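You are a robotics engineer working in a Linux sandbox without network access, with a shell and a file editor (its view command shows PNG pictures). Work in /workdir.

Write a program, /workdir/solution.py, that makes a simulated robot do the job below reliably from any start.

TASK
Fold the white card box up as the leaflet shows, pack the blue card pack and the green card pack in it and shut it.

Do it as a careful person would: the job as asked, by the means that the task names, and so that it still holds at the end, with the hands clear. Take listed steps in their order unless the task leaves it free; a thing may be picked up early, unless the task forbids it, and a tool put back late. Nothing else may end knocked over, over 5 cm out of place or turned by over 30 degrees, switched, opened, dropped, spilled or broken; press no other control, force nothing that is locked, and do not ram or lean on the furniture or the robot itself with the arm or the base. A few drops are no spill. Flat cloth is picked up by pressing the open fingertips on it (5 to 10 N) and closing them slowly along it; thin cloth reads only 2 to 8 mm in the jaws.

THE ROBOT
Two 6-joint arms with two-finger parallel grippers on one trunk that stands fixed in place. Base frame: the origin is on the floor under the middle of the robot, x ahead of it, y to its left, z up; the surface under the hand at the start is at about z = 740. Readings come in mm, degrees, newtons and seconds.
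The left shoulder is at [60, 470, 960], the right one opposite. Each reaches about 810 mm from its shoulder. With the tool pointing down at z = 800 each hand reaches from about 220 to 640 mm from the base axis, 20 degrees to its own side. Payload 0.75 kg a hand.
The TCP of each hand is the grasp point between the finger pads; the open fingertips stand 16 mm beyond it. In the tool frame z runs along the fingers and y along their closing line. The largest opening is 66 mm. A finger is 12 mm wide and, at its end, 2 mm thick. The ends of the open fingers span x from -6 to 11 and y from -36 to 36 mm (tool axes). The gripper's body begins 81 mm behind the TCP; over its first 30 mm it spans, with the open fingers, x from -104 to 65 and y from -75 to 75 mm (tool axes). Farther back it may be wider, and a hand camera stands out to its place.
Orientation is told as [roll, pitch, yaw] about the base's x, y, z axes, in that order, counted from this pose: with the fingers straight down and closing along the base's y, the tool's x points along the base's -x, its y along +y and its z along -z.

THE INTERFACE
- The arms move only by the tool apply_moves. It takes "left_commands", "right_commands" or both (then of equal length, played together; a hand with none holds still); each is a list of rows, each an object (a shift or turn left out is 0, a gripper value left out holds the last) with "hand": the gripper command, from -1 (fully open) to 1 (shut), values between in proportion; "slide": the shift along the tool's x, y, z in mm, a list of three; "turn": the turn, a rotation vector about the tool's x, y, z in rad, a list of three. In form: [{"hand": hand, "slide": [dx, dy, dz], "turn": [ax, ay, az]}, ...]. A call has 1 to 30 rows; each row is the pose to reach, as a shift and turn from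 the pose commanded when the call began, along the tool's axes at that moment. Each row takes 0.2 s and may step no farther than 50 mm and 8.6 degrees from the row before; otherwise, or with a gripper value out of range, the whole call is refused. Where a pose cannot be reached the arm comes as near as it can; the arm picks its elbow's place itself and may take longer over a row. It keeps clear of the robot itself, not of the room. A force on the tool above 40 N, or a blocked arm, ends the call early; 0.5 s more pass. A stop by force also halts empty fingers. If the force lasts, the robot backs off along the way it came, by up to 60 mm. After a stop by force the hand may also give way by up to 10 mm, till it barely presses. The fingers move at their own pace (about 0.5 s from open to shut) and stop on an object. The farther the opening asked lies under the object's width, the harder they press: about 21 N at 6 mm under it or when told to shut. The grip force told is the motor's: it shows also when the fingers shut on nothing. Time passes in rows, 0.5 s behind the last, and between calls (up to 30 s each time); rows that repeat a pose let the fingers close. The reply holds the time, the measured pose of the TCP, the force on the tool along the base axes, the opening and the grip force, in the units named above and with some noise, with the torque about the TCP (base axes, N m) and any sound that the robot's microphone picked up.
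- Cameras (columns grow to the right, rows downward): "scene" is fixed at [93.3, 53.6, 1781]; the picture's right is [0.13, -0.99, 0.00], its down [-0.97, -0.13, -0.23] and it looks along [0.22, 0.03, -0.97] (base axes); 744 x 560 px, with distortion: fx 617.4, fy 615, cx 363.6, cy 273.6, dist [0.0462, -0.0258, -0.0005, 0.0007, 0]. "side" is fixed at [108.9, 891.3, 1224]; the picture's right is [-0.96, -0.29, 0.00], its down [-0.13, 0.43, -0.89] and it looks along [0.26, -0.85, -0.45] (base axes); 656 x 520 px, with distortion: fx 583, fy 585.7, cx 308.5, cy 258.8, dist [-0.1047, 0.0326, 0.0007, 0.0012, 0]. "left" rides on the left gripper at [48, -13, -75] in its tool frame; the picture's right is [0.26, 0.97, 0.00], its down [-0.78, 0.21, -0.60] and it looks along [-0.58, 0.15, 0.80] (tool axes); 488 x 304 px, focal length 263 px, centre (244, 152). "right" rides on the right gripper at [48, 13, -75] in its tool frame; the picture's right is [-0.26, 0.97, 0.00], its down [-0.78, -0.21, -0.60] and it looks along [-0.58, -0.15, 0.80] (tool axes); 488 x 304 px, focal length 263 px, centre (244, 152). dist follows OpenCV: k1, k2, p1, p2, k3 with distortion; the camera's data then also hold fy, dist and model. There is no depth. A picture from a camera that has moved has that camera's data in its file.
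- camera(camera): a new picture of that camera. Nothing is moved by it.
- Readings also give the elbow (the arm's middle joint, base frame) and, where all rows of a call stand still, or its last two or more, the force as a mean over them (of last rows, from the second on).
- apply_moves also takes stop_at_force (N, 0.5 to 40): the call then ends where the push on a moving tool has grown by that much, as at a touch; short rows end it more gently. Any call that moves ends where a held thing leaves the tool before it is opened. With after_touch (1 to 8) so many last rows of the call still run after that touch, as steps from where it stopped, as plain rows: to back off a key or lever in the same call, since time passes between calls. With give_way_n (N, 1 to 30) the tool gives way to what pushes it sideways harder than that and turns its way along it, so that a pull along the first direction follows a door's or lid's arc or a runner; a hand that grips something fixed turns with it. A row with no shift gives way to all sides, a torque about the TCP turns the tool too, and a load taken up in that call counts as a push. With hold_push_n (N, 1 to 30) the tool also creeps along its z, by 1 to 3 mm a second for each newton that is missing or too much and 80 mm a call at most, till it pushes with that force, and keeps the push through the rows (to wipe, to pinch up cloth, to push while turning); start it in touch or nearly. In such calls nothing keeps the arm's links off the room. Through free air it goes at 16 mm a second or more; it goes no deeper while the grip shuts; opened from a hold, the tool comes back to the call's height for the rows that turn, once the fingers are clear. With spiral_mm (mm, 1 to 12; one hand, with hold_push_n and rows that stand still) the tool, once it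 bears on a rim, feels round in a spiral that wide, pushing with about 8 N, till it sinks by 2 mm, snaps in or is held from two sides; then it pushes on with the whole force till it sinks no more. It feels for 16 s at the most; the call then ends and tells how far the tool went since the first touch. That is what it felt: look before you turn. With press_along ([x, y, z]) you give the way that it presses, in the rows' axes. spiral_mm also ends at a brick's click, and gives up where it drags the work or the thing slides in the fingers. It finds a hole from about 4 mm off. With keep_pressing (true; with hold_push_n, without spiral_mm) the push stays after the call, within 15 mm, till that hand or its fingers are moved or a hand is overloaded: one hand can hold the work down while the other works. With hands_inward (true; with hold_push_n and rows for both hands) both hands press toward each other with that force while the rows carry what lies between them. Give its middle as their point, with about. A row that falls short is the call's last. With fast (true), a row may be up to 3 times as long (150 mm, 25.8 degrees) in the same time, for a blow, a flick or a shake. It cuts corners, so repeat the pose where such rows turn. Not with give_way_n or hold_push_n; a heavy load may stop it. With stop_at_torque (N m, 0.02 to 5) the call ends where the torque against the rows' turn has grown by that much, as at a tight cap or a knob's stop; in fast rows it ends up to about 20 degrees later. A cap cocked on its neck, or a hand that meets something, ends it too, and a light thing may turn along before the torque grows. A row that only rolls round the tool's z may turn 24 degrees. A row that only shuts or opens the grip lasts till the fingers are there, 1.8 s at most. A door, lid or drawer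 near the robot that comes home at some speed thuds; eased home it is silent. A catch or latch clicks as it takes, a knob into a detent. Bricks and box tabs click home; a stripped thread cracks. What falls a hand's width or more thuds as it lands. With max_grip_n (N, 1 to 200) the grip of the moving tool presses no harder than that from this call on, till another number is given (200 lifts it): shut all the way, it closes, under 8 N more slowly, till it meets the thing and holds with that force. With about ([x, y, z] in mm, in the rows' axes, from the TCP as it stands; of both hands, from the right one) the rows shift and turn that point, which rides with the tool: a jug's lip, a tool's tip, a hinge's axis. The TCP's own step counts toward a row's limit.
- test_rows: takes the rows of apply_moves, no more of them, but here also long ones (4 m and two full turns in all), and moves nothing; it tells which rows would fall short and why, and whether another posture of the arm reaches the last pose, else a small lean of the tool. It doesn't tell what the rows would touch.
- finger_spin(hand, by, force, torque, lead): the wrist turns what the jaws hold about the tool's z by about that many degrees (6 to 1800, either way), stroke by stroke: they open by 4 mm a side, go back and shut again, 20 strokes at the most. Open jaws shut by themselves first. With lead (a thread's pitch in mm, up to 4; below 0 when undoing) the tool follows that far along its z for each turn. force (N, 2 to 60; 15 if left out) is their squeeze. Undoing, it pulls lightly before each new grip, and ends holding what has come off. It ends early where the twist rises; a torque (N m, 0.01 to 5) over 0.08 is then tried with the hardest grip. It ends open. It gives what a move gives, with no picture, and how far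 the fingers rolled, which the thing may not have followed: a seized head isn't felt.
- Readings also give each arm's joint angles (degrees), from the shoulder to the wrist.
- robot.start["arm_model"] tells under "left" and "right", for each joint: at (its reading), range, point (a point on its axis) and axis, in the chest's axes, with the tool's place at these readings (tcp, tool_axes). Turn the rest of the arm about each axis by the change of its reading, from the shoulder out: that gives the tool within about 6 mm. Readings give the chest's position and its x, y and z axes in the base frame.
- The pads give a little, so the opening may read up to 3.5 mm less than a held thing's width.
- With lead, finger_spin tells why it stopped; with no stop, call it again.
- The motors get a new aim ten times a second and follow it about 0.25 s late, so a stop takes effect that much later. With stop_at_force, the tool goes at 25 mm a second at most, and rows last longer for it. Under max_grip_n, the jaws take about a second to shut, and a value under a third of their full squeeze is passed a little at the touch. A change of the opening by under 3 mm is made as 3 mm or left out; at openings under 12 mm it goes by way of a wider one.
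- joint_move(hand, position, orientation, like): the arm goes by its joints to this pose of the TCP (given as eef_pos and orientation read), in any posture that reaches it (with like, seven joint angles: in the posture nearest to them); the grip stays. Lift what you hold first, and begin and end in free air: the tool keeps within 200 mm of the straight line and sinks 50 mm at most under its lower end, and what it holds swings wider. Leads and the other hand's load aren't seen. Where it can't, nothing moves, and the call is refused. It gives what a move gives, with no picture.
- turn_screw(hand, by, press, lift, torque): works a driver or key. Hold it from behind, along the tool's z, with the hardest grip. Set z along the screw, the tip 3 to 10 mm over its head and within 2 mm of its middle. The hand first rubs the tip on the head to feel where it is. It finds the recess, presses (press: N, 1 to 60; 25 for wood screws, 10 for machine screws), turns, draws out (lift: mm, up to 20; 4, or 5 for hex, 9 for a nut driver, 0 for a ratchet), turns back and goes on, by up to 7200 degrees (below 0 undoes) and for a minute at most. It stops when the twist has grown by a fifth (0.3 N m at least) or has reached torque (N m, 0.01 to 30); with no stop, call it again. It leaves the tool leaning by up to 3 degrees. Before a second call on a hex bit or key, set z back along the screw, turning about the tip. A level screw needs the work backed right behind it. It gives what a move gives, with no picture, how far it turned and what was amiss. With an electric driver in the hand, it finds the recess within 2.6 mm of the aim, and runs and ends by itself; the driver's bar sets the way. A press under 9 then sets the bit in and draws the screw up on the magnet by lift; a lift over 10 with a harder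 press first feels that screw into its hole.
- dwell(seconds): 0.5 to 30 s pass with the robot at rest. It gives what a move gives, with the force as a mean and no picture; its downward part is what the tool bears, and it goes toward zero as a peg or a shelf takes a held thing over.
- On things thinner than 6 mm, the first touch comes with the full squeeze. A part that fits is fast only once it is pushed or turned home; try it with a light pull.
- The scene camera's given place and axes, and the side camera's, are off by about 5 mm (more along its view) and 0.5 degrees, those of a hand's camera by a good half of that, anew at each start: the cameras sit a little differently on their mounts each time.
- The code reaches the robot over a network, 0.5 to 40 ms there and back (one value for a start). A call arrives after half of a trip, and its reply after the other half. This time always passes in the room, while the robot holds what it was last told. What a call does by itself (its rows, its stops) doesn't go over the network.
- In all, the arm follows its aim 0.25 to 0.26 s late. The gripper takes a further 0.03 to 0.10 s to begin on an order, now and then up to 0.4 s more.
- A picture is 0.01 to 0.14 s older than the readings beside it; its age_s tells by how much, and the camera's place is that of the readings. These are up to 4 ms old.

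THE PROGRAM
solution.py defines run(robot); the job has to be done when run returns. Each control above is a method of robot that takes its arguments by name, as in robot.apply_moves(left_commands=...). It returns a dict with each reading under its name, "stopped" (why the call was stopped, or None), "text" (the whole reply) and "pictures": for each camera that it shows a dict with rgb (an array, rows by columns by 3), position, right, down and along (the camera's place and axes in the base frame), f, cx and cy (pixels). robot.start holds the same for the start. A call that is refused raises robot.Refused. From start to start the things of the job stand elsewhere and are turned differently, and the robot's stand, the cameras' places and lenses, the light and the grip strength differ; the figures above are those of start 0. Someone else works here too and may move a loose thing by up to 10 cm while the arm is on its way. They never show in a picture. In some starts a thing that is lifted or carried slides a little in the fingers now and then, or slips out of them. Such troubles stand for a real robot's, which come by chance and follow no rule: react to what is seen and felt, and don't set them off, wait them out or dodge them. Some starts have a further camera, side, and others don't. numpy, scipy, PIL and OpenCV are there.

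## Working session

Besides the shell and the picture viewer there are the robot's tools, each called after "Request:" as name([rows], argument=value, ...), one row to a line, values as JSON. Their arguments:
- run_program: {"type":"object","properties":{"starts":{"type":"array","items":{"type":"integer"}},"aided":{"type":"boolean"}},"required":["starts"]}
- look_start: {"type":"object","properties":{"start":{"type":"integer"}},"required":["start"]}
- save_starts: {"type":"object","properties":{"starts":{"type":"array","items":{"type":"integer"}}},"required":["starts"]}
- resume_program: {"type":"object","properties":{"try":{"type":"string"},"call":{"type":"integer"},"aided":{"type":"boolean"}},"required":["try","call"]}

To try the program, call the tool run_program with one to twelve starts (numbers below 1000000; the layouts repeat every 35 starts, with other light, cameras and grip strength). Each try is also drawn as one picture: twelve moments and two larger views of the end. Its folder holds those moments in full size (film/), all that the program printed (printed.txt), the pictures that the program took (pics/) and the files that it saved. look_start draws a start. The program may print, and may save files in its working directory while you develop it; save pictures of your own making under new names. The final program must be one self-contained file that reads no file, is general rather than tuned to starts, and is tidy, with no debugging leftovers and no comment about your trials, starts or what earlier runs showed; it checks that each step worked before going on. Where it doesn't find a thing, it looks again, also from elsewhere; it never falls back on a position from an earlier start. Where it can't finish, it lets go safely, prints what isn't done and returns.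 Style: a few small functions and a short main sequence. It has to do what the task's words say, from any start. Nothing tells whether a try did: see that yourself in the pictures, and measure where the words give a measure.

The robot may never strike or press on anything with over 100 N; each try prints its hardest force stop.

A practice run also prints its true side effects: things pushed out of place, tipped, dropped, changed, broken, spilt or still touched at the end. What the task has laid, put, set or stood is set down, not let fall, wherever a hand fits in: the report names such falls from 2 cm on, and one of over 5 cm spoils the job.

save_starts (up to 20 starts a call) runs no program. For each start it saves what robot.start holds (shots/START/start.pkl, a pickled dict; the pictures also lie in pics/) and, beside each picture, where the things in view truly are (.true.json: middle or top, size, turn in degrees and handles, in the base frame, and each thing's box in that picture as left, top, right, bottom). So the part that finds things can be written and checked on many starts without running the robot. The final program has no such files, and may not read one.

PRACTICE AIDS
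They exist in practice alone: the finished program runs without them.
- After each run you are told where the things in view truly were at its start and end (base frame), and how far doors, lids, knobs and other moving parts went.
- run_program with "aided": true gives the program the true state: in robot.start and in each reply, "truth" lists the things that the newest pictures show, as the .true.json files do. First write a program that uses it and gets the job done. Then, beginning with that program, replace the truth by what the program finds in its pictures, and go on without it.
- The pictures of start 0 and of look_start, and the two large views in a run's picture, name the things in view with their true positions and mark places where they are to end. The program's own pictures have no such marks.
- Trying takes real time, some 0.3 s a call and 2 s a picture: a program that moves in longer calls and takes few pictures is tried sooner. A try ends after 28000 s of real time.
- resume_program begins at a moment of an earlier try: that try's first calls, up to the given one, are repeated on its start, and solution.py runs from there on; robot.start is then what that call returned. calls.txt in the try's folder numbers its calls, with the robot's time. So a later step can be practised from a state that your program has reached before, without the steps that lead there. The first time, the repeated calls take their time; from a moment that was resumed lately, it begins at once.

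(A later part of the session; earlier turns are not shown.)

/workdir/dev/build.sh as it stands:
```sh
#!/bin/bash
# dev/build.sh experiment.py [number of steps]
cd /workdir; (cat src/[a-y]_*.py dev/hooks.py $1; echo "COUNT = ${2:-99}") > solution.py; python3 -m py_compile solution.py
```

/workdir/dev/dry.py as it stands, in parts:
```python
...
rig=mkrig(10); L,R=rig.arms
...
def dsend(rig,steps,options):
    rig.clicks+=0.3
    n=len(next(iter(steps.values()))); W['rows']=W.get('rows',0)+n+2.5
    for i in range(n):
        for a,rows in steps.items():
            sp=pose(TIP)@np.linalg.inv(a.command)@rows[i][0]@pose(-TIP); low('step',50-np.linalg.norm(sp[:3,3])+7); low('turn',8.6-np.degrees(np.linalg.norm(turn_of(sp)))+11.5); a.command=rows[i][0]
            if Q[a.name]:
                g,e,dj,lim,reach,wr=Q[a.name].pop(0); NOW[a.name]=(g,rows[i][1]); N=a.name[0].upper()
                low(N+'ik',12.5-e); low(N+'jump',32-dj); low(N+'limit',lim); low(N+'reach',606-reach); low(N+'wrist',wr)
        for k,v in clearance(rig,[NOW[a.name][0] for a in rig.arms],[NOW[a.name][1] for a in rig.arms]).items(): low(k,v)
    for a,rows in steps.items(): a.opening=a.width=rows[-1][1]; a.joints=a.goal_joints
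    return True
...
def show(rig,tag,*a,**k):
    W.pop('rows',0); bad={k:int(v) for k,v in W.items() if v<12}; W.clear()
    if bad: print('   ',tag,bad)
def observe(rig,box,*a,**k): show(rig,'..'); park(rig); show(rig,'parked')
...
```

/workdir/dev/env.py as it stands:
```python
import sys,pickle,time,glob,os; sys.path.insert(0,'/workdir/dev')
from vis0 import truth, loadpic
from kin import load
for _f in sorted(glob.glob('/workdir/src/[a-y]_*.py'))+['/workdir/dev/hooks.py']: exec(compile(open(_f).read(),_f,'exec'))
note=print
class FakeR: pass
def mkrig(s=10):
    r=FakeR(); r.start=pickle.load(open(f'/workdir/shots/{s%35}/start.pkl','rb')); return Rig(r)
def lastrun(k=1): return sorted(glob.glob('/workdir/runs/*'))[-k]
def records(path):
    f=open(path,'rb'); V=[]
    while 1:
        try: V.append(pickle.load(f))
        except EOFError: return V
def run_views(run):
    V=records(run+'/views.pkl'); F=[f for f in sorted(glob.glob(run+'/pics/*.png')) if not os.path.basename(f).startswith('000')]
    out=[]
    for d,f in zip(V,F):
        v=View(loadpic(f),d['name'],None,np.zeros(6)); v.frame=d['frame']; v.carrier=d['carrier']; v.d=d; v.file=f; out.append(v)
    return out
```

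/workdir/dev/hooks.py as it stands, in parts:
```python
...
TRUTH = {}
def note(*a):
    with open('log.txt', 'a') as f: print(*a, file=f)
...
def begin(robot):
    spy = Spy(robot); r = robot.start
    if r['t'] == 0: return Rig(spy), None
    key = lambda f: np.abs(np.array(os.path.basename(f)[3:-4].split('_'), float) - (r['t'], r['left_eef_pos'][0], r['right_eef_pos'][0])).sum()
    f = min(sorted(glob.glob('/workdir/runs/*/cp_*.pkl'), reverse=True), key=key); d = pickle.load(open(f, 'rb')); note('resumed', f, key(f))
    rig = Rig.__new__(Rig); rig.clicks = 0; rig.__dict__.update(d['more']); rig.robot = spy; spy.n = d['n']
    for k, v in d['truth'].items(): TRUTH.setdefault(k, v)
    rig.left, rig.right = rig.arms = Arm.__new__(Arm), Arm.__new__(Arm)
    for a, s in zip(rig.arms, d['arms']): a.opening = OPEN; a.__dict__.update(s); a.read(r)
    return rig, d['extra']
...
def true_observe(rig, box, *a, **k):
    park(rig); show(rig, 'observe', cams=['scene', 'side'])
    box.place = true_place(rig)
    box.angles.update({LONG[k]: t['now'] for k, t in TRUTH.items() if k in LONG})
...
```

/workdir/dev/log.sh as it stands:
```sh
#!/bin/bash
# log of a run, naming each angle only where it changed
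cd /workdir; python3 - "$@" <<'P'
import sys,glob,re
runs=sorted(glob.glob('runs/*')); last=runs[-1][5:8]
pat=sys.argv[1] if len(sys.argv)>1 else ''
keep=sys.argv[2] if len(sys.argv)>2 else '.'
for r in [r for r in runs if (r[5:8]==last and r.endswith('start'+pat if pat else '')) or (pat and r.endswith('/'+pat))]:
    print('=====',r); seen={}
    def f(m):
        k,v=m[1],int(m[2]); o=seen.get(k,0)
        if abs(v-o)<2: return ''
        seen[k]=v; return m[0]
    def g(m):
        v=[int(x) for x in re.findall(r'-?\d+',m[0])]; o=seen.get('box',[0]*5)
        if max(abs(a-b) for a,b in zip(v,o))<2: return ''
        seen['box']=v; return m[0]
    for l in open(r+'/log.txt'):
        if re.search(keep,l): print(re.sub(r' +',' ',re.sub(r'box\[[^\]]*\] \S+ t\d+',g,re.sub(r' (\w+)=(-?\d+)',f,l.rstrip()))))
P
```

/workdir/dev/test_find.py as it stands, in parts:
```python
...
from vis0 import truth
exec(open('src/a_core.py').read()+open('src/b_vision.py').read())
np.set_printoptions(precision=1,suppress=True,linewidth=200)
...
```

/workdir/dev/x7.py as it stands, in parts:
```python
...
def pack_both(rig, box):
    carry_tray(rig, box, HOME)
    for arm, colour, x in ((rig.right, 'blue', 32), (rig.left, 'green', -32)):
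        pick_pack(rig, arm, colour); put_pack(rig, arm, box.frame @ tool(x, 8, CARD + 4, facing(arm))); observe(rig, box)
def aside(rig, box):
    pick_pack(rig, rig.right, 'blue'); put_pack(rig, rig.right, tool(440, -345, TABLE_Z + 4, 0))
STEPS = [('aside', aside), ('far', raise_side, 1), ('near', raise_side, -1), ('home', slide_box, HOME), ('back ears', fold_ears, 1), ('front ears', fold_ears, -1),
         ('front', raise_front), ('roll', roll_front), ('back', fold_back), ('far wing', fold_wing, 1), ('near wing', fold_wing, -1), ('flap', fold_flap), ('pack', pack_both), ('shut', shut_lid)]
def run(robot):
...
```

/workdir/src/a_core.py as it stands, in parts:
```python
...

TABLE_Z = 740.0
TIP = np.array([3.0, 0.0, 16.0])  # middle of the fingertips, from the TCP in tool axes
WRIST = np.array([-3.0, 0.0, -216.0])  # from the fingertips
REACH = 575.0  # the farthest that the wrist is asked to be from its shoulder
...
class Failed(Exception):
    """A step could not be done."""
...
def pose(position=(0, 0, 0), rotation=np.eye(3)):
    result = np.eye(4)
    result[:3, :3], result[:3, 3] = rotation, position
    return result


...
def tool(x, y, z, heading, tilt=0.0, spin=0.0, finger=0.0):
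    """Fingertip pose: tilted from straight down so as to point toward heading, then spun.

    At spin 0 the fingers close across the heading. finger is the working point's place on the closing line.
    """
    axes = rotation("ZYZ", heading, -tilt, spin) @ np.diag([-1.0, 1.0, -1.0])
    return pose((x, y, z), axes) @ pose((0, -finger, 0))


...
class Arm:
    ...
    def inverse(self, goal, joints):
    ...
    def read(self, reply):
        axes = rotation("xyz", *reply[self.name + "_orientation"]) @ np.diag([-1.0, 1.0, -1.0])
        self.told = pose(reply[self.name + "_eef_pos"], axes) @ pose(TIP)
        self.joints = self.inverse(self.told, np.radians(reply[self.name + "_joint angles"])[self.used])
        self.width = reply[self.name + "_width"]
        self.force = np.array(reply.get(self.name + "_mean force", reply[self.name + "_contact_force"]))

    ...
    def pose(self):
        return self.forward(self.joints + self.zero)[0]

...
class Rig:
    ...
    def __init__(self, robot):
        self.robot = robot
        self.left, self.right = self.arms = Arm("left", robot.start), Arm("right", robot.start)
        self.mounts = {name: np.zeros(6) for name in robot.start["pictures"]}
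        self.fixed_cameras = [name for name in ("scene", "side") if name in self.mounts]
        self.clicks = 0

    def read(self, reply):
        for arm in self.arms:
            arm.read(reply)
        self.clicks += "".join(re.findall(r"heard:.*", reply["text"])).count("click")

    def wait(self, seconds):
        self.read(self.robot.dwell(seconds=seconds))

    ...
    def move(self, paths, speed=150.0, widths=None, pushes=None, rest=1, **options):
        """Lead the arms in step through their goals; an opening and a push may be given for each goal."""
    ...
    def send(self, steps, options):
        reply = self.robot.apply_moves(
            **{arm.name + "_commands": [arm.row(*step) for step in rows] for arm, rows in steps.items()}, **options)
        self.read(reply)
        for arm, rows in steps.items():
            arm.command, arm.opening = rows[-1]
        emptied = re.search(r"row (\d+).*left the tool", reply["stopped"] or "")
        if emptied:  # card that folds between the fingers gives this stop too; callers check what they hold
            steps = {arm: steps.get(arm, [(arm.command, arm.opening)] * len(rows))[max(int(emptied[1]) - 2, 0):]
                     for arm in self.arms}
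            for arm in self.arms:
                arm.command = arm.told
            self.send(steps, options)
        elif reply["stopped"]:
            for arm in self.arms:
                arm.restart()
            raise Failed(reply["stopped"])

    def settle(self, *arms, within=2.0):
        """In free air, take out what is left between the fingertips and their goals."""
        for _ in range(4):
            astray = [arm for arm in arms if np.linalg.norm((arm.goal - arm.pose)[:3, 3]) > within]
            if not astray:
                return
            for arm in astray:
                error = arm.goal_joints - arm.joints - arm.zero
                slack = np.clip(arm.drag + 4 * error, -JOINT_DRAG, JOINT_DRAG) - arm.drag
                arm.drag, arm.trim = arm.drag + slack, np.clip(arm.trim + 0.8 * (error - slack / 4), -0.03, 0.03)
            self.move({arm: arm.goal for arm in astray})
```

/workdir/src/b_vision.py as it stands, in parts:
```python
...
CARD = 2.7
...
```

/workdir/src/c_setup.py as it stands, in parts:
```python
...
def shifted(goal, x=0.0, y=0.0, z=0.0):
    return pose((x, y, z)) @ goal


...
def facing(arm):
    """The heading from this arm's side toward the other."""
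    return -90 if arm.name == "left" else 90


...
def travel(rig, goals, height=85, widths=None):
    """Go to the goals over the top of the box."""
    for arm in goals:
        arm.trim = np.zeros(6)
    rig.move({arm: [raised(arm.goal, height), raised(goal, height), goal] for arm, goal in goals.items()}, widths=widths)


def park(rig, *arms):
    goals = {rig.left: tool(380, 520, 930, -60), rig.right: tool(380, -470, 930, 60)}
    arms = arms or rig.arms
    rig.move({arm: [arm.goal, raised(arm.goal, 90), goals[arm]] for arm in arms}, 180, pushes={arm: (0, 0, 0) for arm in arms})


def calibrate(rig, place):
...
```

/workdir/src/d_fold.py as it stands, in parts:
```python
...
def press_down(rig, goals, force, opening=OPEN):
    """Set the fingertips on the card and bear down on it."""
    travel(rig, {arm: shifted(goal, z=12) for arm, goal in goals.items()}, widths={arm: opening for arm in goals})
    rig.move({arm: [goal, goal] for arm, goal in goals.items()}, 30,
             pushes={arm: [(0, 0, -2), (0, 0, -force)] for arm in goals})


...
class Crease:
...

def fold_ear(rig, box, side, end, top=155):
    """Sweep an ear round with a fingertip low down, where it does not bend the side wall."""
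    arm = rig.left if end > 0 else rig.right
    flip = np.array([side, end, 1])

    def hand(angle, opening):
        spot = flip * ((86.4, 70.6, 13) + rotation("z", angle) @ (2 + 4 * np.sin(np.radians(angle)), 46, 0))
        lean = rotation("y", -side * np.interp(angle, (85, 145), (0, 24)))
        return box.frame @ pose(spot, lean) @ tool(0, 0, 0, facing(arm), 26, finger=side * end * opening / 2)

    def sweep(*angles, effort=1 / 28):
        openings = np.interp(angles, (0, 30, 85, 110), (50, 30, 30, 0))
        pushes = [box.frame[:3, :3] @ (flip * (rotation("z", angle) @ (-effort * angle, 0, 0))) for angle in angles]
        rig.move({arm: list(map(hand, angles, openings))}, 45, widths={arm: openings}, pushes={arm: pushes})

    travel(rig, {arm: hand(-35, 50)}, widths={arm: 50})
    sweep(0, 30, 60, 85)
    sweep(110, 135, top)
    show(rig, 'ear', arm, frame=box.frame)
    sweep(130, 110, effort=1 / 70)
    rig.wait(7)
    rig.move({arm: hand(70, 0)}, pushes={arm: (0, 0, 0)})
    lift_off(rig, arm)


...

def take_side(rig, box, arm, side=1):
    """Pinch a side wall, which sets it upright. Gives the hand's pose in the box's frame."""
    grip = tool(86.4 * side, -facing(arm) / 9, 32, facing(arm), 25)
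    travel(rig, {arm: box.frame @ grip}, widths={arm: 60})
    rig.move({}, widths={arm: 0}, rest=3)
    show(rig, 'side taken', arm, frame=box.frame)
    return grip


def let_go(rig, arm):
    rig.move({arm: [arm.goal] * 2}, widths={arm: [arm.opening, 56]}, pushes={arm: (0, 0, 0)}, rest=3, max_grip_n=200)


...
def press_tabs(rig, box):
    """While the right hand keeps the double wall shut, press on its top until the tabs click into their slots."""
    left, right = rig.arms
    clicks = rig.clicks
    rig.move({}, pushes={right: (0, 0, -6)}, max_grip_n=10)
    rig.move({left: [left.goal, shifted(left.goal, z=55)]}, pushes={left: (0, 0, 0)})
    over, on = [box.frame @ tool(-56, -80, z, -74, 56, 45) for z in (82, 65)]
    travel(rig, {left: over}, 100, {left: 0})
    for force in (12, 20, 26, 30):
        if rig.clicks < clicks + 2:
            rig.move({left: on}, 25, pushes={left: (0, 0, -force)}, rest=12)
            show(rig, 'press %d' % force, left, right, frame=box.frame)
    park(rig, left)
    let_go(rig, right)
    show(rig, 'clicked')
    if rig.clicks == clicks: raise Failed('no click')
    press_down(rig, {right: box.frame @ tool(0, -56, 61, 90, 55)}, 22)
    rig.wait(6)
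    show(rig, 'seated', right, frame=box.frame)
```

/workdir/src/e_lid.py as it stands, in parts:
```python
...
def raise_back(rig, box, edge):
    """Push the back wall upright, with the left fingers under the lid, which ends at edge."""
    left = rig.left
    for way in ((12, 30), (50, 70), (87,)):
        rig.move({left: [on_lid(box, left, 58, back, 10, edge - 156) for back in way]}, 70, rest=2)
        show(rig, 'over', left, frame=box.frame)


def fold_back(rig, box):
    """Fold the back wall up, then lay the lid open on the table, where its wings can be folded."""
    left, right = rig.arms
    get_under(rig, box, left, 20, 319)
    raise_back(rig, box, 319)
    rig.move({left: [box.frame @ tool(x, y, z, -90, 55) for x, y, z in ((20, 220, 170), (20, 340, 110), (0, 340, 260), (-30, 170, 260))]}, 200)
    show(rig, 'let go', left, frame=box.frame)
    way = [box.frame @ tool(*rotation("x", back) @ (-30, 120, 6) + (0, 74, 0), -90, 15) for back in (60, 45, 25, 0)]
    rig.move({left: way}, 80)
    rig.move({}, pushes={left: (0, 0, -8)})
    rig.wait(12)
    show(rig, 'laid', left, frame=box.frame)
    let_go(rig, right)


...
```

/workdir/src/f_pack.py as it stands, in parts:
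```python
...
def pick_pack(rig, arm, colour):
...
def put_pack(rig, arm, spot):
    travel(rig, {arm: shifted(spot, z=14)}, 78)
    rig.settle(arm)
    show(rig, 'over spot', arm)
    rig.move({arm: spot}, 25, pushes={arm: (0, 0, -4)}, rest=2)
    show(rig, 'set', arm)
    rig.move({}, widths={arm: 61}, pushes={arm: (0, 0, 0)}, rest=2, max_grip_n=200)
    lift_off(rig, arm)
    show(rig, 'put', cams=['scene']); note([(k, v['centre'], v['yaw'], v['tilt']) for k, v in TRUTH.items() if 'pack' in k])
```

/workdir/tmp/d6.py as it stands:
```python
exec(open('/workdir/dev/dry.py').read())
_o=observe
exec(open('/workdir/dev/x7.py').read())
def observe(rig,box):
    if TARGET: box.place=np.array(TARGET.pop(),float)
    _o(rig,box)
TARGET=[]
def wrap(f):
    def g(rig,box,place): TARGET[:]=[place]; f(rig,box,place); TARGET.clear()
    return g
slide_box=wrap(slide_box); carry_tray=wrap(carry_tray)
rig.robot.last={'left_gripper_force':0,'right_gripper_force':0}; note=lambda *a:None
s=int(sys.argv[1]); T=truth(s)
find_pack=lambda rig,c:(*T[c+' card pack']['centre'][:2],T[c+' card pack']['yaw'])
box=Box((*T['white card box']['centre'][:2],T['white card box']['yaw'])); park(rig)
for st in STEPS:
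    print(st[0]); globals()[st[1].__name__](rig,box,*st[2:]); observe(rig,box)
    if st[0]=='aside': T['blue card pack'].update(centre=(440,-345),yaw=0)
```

```bash
cd /workdir && python3 - <<'P'
s=open('src/a_core.py').read()
s=s.replace("        self.clicks = 0\n","        self.clicks, self.adrift = 0, False\n")
s=s.replace('''        emptied = re.search''','''        self.adrift |= bool(reply["stopped"])
        emptied = re.search''')
s=s.replace('''        self.joints = self.inverse(self.told, np.radians(reply[self.name + "_joint angles"])[self.used])
''','''        self.readings = list(reply[self.name + "_joint angles"])
        self.joints = self.inverse(self.told, np.radians(self.readings)[self.used])
''')
s=s.replace('''    def settle(self''','''    def anchor(self):
        """After a stop, what the robot takes as its command is known only roughly: give it anew, in free air."""
        for arm in self.arms if self.adrift else ():
            tcp = arm.command @ pose(-TIP, DOWN)
            angles = Rotation.from_matrix(tcp[:3, :3]).as_euler("xyz", degrees=True)
            self.read(self.robot.joint_move(
                hand=arm.name, position=tcp[:3, 3].tolist(), orientation=angles.tolist(), like=arm.readings))
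        self.adrift = False

    def settle(self''')
s=s.replace("np.diag([-1.0, 1.0, -1.0])","DOWN").replace("TABLE_Z = 740.0\n","TABLE_Z = 740.0\nDOWN = np.diag([-1.0, 1.0, -1.0])  # the tool's axes at orientation zero\n")
open('src/a_core.py','w').write(s)
s=open('src/c_setup.py').read()
s=s.replace('''    arms = arms or rig.arms
''','''    arms = arms or rig.arms
    for arm in arms:
        arm.trim = np.zeros(6)
''')
open('src/c_setup.py','w').write(s)
s=open('dev/hooks.py').read()
s=s.replace("rig.clicks = 0;","rig.clicks = 0; rig.adrift = False;").replace("    park(rig); show(rig, 'observe'","    park(rig); rig.anchor(); show(rig, 'observe'")
open('dev/hooks.py','w').write(s)
s=open('src/d_fold.py').read()
s=s.replace("def fold_ear(rig, box, side, end, top=155):","def fold_ear(rig, box, side, end, start=0):")
s=s.replace('''    travel(rig, {arm: hand(-35, 50)}, widths={arm: 50})
    sweep(0, 30, 60, 85)
    sweep(110, 135, top)
''','''    travel(rig, {arm: hand(start - 35, 50)}, widths={arm: 50})
    sweep(*[angle for angle in (0, 30, 60, 85) if angle >= start])
    sweep(110, 135, 163 if side > 0 else 155)
''')
s=s.replace('''def take_side''','''def hold_rim(rig, box):
    press_down(rig, {rig.right: box.frame @ tool(0, -56, 61, 90, 55)}, 22)


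def square_ears(rig, box):
    """Fold the back ears in again, so that they leave room for the back wall."""
    hold_rim(rig, box)
    for side in (1, -1):
        fold_ear(rig, box, side, 1, 60)


def take_side''')
i=s.index("    clicks = rig.clicks\n")
s=s[:i]+'''    rig.move({}, pushes={right: (0, 0, -6)}, max_grip_n=10)
    rig.move({left: [left.goal, shifted(left.goal, z=55)]}, pushes={left: (0, 0, 0)})
    over, on = [box.frame @ tool(-56, -80, z, -74, 56, 45) for z in (82, 65)]
    travel(rig, {left: over}, 100, {left: 0})
    for force in (12, 20, 26):
        if rig.clicks < 2:
            rig.move({left: on}, 25, pushes={left: (0, 0, -force)}, rest=12)
            show(rig, 'press %d' % force, left, right, frame=box.frame)
    park(rig, left)
    let_go(rig, right)
    hold_rim(rig, box)
    rig.wait(6)
    show(rig, 'seated', right, frame=box.frame)
    if not rig.clicks: raise Failed('no click')
'''
open('src/d_fold.py','w').write(s)
s=open('src/e_lid.py').read()
s=s.replace("edge - 156)","edge - 150 - back / 12)")
s=s.replace("    show(rig, 'let go', left","    if TRUTH['B']['now'] < 20: raise Failed('back')\n    show(rig, 'let go', left")
open('src/e_lid.py','w').write(s)
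s=open('src/f_pack.py').read()
s=s.replace('''    show(rig, 'over spot', arm)
''','''    show(rig, 'over spot', arm)
    if arm.width < 45:
        raise Failed("the pack slipped out of the fingers")
''')
open('src/f_pack.py','w').write(s)
s=open('dev/x7.py').read()
s=s.replace('''        pick_pack(rig, arm, colour); put_pack(rig, arm, box.frame @ tool(x, 8, CARD + 4, facing(arm))); observe(rig, box)
''','''        for k in range(3):
            try: pick_pack(rig, arm, colour); put_pack(rig, arm, box.frame @ tool(x, 8, CARD + 4, facing(arm))); break
            except Failed as e: note(e)
            finally: rig.adrift = True; observe(rig, box)
''')
s=s.replace("('roll', roll_front), ","('roll', roll_front), ('square', square_ears), ")
open('dev/x7.py','w').write(s)
P
echo "TRUTH['B']={'now':30}" >> dev/dry.py; python3 tmp/d6.py 10 | sed -n '/^back ears$/,/^back$/p' | grep -v table; dev/build.sh dev/x7.py
```

```text
Traceback (most recent call last):
  File "/workdir/tmp/d6.py", line 17, in <module>
    print(st[0]); globals()[st[1].__name__](rig,box,*st[2:]); observe(rig,box)
                  ~~~~~~~~~~~~~~~~~~~~~~~~~^^^^^^^^^^^^^^^^^
  File "<string>", line 10, in aside
  File "/workdir/src/f_pack.py", line 22, in put_pack
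    raise Failed("the pack slipped out of the fingers")
Failed: the pack slipped out of the fingers
```

```bash
cd /workdir && sed -i 's/a.opening=a.width=rows\[-1\]\[1\];/a.opening=rows[-1][1]; a.width=a.opening or 55;/' dev/dry.py; python3 tmp/d6.py 10 | sed -n '/^back ears$/,/^back$/p' | grep -v table
```

```text
back ears
    ear {'Lwrist': 11}
    ear {'Lwrist': 11}
front ears
    ear {'hands': 10, 'Rwrist': 8}
    ear {'Rwrist': 9, 'hands': 11}
front
roll
    seated {'Rjump': 9, 'hands': 11}
square
    ear {'Lwrist': 11}
    ear {'Lwrist': 11}
back
```

Request:
resume_program(try="044_start0", call=215, aided=true)

```text
start 0: the program crashed; ended at 1007 s after 199 calls; force stops 0; side effects: none; picture: runs/045_start0/film.png
truly, at the start (base frame, mm): white card box middle [316.0, 9.0, 741.0], turned -10.0 degrees; blue card pack middle [341.0, -277.0, 748.0], turned 79.0 degrees; white card box inside top [316.0, 11.0, 743.0], turned -10.0 degrees; green card pack middle [415.0, 431.0, 748.0], turned -54.0 degrees; white card box wall top middle [293.0, -125.0, 741.0], turned to -0.0 degrees (shut 90.0, open 0.0); white card box front wall middle [298.0, -93.0, 741.0], turned to -0.0 degrees (shut 90.0, open 0.0); white card box inner wall middle [288.0, -156.0, 741.0], turned to -0.0 degrees (shut 90.0, open 0.0); white card box right front ear middle [413.0, -109.0, 741.0], turned to -0.0 degrees (shut 90.0, open 0.0); white card box lid middle [349.0, 208.0, 741.0], turned to -0.0 degrees (shut 90.0, open 0.0); white card box right side middle [430.0, -10.0, 741.0], turned to -0.0 degrees (shut 90.0, open 0.0); white card box back wall middle [333.0, 111.0, 741.0], turned to -0.0 degrees (shut 90.0, open 0.0); white card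 box left front ear middle [185.0, -70.0, 741.0], turned to -0.0 degrees (shut 90.0, open 0.0); white card box right lid wing middle [452.0, 194.0, 741.0], turned to 0.0 degrees (shut 90.0, open 0.0); white card box lid flap middle [365.0, 300.0, 741.0], turned to 0.0 degrees (shut 90.0, open 0.0); white card box left lid wing middle [247.0, 228.0, 741.0], turned to 0.0 degrees (shut 90.0, open 0.0); white card box right back ear middle [446.0, 89.0, 741.0], turned to 0.0 degrees (shut 90.0, open 0.0)
truly, at the end (base frame, mm): white card box middle [378.0, -337.0, 741.0], turned 24.0 degrees; blue card pack middle [405.0, -324.0, 751.0], turned 114.0 degrees; white card box inside top [377.0, -336.0, 743.0], turned 24.0 degrees; green card pack middle [319.0, -3.0, 748.0], turned -88.0 degrees; white card box wall top middle [406.0, -403.0, 799.0], turned to 94.3 degrees (shut 90.0, open 0.0); white card box inner wall middle [405.0, -399.0, 770.0], turned to 85.0 degrees (shut 90.0, open 0.0); white card box front wall middle [407.0, -406.0, 771.0], turned to 89.5 degrees (shut 90.0, open 0.0); white card box right side middle [457.0, -303.0, 771.0], turned to 89.7 degrees (shut 90.0, open 0.0); white card box right lid wing middle [372.0, -121.0, 779.0], turned to 89.5 degrees (shut 90.0, open 0.0); white card box lid middle [297.0, -154.0, 757.0], turned to 2.5 degrees (shut 90.0, open 0.0); white card box lid flap middle [267.0, -86.0, 790.0], turned to 66.9 degrees (shut 90.0, open 0.0); white card box right back ear middle [402.0, -250.0, 771.0], turned to 89.7 degrees (shut 90.0, open 0.0); white card box left side middle [299.0, -372.0, 771.0], turned to 90.9 degrees (shut 90.0, open 0.0); white card box left lid wing middle [221.0, -187.0, 779.0], turned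 to 88.0 degrees (shut 90.0, open 0.0); white card box left back ear middle [298.0, -297.0, 770.0], turned to 93.5 degrees (shut 90.0, open 0.0); white card box back wall middle [336.0, -243.0, 744.0], turned to 5.5 degrees (shut 90.0, open 0.0)
truly, parts that move: white card box wall top turns from 90 (shut) to 0 (open) degrees: -0 at the start, -0 to 97.3 on the way, 94.3 at the end; white card box front wall turns from 90 (shut) to 0 (open) degrees: -0 at the start, -0 to 90.4 on the way, 89.5 at the end; white card box inner wall turns from 90 (shut) to 0 (open) degrees: -0 at the start, -0 to 110.2 on the way, 85 at the end; white card box right front ear turns from 90 (shut) to 0 (open) degrees: -0 at the start, -0 to 90.1 on the way, 89.6 at the end; white card box lid turns from 90 (shut) to 0 (open) degrees: -0 at the start, -2.2 to 12.7 on the way, 2.5 at the end; white card box right side turns from 90 (shut) to 0 (open) degrees: -0 at the start, -0 to 90.8 on the way, 89.7 at the end; white card box back wall turns from 90 (shut) to 0 (open) degrees: -0 at the start, -0.7 to 83.9 on the way, 5.5 at the end; white card box left front ear turns from 90 (shut) to 0 (open) degrees: -0 at the start, -0 to 90 on the way, 89.6 at the end
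Traceback (most recent call last):
  File "solution.py", line 1071, in run
    STEPS[i][1](rig, box, *STEPS[i][2:]); observe(rig, box)
                                          ~~~~~~~^^^^^^^^^^
  File "solution.py", line 1043, in true_observe
    park(rig); rig.anchor(); show(rig, 'observe', cams=['scene', 'side'])
    ~~~~^^^^^
  File "solution.py", line 536, in park
    rig.move({arm: [arm.goal, raised(arm.goal, 90), goals[arm]] for arm in arms}, 180, pushes={arm: (0, 0, 0) for arm in arms})
    ~~~~~~~~^^^^^^^^^^^^^^^^^^^^^^^^^^^^^^^^^^^^^^^^^^^^^^^^^^^^^^^^^^^^^^^^^^^^^^^^^^^^^^^^^^^^^^^^^^^^^^^^^^^^^^^^^^^^^^^^^^^
  File "solution.py", line 190, in move
    self.send({arm: rows[first:first + 30] for arm, rows in steps.items()}, options)
    ~~~~~~~~~^^^^^^^^^^^^^^^^^^^^^^^^^^^^^^^^^^^^^^^^^^^^^^^^^^^^^^^^^^^^^^^^^^^^^^^
  File "solution.py", line 1008, in send
    ok = _send(rig, *a)
  File "solution.py", line 193, in send
    reply = self.robot.apply_moves(
  File "solution.py", line 988, in call
    r = getattr(s.r, name)(**kw); s.n += 1; s.take(r)
Refused: row 4 steps farther than a row can; nothing moved
```

```bash
cd /workdir && dev/log.sh | grep -v -E 'observe \| *$| pry |beside|pried|lifted' | sed -n '1,/CHECKPOINT back/p;/CHECKPOINT flap/,$p' | cut -c1-200
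```

```text
===== runs/045_start0
resumed /workdir/runs/044_start0/cp_546.2_370.0_379.5.pkl 0.30000000000001137
220 ear L[78.8 30.3 17.7] e[8.9 2.8 4.7] F[-8 5 4] w0 | box[357 -4 741] 0 t0 SF=90 SN=91 eFF=90 eNF=90 eFB=172 eNB=88 F=90 rim=94 in=86
227 ear L[-77. 24.2 14.2] e[-13.4 -6.3 1.2] F[0 3 2] w0 | eFB=90 eNB=172
CHECKPOINT square call 235 t 599.1
237 side taken R[83.5 -9.2 31.8] e[-2.9 0.8 -0.2] F[-1 0 2] w2 | box[353 -3 741] 0 t0 eNB=94
242 under L[ 21.1 302.6 9.5] e[ 1.1 -2.4 0.5] F[1 1 0] w24 R[ 84.6 -11.1 31.5] e[-1.8 -1.1 -0.5] F[-3 -3 19] w2 | box[354 -7 742] 1 t1 B=4 lid=4
243 over L[ 22. 253.9 136.6] e[ 2. -1.2 3. ] F[ 0 0 -3] w24 | B=28 lid=13 flap=3
244 over L[ 22. 128.5 217.2] e[2. 1.3 1.5] F[-2 2 0] w24 | B=66
245 over L[ 21.8 63.9 222.1] e[1.8 1.5 1.6] F[-2 2 0] w24 | B=84 lid=11
246 let go L[-30. 170.4 262. ] e[0. 0.4 2. ] F[-2 1 0] w24 | B=29 flap=1
249 laid L[-31.1 194.6 5.3] e[-1.1 0.6 -0.7] F[ 1 -1 5] w24 | 
CHECKPOINT back call 254 t 655.7
CHECKPOINT flap call 334 t 856.7
336 side taken R[84.5 -8.2 32. ] e[-1.9 1.8 0. ] F[-1 0 5] w2 | 
341 observe | box[352 -5 741] 0 t0 flap=67
347 at pack R[ 426.2 -438.7 5.1] e[ 1.9 -0.1 1.1] F[0 0 1] w66 | 
348 gripped R[ 426.3 -438.8 4.6] e[ 2. -0.2 0.6] F[0 0 1] w55 | 
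10.4
349 over spot R[388.2 -3.1 22. ] e[-0.1 0.4 1.3] F[1 1 0] w55 | 
350 set R[386.7 -5.2 8.4] e[-1.6 -1.6 1.7] F[-3 -4 9] w55 | 
353 put | 
[('blue card pack', [382.0, -4.0, 751.0], 90.0, 0), ('green card pack', [415.0, 431.0, 748.0], -54.0, 0)]
363 at pack L[418.1 425.3 2.3] e[-1.2 0.9 -1.7] F[0 0 1] w66 | 
364 gripped L[418.4 425.6 2.3] e[-0.9 1.1 -1.7] F[0 0 2] w55 | 
12.2
369 over spot L[323.9 -4.8 20.8] e[-1.3 0.4 0.1] F[ 3 -6 -3] w55 | box[ 379 -326 741] 25 t0
370 set L[323. -2.7 4.6] e[-2.2 2.5 -2.1] F[-1 2 0] w55 | 
373 put | 
[('blue card pack', [406.0, -312.0, 751.0], 115.0, 0), ('green card pack', [319.0, -3.0, 748.0], -88.0, 0)]
CHECKPOINT pack call 382 t 927.5
384 side taken R[81.3 -8.4 25.3] e[-5.1 1.6 -6.7] F[0 0 2] w2 | box[ 378 -328 741] 25 t0
 !! call 385 ["left hand out of reach, approached as far as the arm can: row 23 (row 23: the arm would meet the robot's body; short by 21.0 mm and 0.0 degrees)"]
 near 385 {'Lplate': 0}
 near 386 {'Lplate': 0}
 near 388 {'Lplate': 0}
 near 389 {'Lplate': 0}
389 under L[ 15.4 262.5 42.9] e[-4.6 5.5 33.9] F[-1 3 2] w24 R[ 81. -10.2 25.1] e[-5.4 -0.2 -6.9] F[-2 -1 19] w2 | box[ 378 -332 742] 26 t0 B=16
 near 390 {'Lplate': 0}
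 near 391 {'Lplate': 0}
 near 392 {'Lplate': 1}
393 over L[ 17.8 220.6 133.7] e[-2.2 2.2 31. ] F[ 0 0 -1] w24 | box[ 374 -330 741] 25 t0 B=41 lid=4
 !! call 394 ["left hand out of reach, approached as far as the arm can: row 3 (row 3: the arm can't take that pose from this posture; short by 8.0 mm and 0.0 degrees)"]
394 over L[ 21.5 199.2 156. ] e[ 1.5 80.4 -12.4] F[-1 4 1] w24 | B=46
395 over L[ 26.8 151.8 191.7] e[ 6.8 83.5 19. ] F[-1 4 2] w24 | box[ 377 -329 741] 23 t0 B=55 lid=11 flap=72
396 spun L[ 8.8 159.8 102.2] e[ 8.8 76.5 3.5] F[-1 0 0] w21 | B=5 lid=2 flap=67
397 lid L[ -9.7 160.5 112.2] e[-9.7 86.5 31.3] F[ 1 -3 -2] w58 R[ -1.9 -72.4 23. ] e[-1.9 6.6 -5. ] F[ 4 -1 -3] w66 | box[ 375 -322 741] 25 t0
398 lid L[-10.7 156.9 120.9] e[-10.7 102.3 57.2] F[ 0 -1 -1] w58 R[ -1.9 -72.4 23. ] e[-1.9 6.6 -5. ] F[ 4 -1 -2] w66 | 
400 lid over L[-10.7 156.9 120.9] e[-10.7 102.3 57.2] F[ 0 0 -1] w58 | 
CHECKPOINT lid over call 401 t 974.3
402 right up R[ 17. -71.1 129.4] e[-3. 1.4 -6.8] F[ 4 0 -2] w40 L[ 0.3 157. 120.3] e[ 0.3 102.4 56.6] F[ 0 2 -2] w58 | 
403 tuck R[ 16.7 -71.3 100.6] e[-3.3 0.7 -5.7] F[1 0 1] w40 L[ 0.3 156.9 120.4] e[ 0.3 102.3 56.7] F[ 0 1 -1] w58 | 
404 tuck R[ 18.1 -58.9 93.6] e[-1.9 5.6 -5.5] F[1 0 1] w40 L[ -3.9 156.8 122.4] e[ -3.9 102.2 58.6] F[0 0 0] w58 | 
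405 tuck R[ 18.6 -45.2 88.9] e[-1.4 9.7 -6. ] F[2 0 0] w40 L[ -8.5 156.9 123.3] e[ -8.5 102.3 59.6] F[ 0 1 -1] w58 | 
406 tuck R[ 19.2 -48.1 73.9] e[-0.8 11.2 -5.1] F[-3 0 1] w40 L[-12.4 155.7 123.8] e[-12.4 101.1 60.1] F[ 1 -3 -1] w58 | 
407 tuck R[ 19.2 -51.4 60.8] e[-0.8 11.4 -4.4] F[-3 0 1] w40 L[-12.4 155.7 123.8] e[-12.4 101.1 60.1] F[ 1 -3 -1] w58 | 
409 released R[ 11.5 -76. 113.8] e[-2.2 0.3 -6.3] F[ 0 1 -2] w40 | box[ 378 -337 741] 24 t0
410 down R[ 17.7 -42.7 57. ] e[-2.3 1.3 -5.2] F[-2 0 1] w40 | 
411 press R[ 16.5 -43.9 52.6] e[-3.5 0.1 -9.7] F[-1 0 2] w40 | 
```

```bash
cd /workdir && ls && ls src dev tmp runs | head -150 && wc -l src/* dev/*.py
```

```text
__pycache__
dev
old
pics
runs
shots
solution.py
src
start0
tmp
dev:
build.sh
calfit.py
dry.py
env.py
fingerfit.py
flatfit.py
hooks.py
ident.py
kin.py
lib0.py
log.sh
mont.py
test_find.py
tr.py
vis0.py
x1.py
x2.py
x3.py
x4.py
x5.py
x6.py
x7.py

runs:
003_start0
004_start10
005_start10
006_start14
006_start32
006_start33
007_start10
008_start10
009_start10
010_start10
011_start10
012_start10
013_start10
014_start10
015_start10
016_start10
017_start10
018_start10
019_start10
020_start10
021_start10
022_start10
023_start10
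024_start10
025_start10
026_start10
027_start10
028_start10
029_start10
030_start10
031_start10
032_start10
033_start10
034_start0
034_start10
034_start2
035_start0
036_start0
037_start0
038_start0
039_start0
039_start10
040_start0
041_start0
042_start0
043_start0
044_start0
045_start0

src:
a_core.py
b_vision.py
b_zbox.py
c_setup.py
d_fold.py
e_lid.py
f_pack.py

tmp:
avg.npy
d1.py
d2.py
d3.py
d4.py
d5.py
d6.py
d7.py
idall.pkl
lay.py
m.png
m2.png
t.py
tab.py
  230 src/a_core.py
  248 src/b_vision.py
   19 src/b_zbox.py
   55 src/c_setup.py
  255 src/d_fold.py
  113 src/e_lid.py
   27 src/f_pack.py
   27 dev/calfit.py
   42 dev/dry.py
   20 dev/env.py
   40 dev/fingerfit.py
   63 dev/flatfit.py
  100 dev/hooks.py
   17 dev/ident.py
   33 dev/kin.py
   97 dev/lib0.py
   18 dev/mont.py
   20 dev/test_find.py
    7 dev/tr.py
   16 dev/vis0.py
   23 dev/x1.py
   28 dev/x2.py
   22 dev/x3.py
   11 dev/x4.py
    6 dev/x5.py
   12 dev/x6.py
   28 dev/x7.py
 1577 total
```

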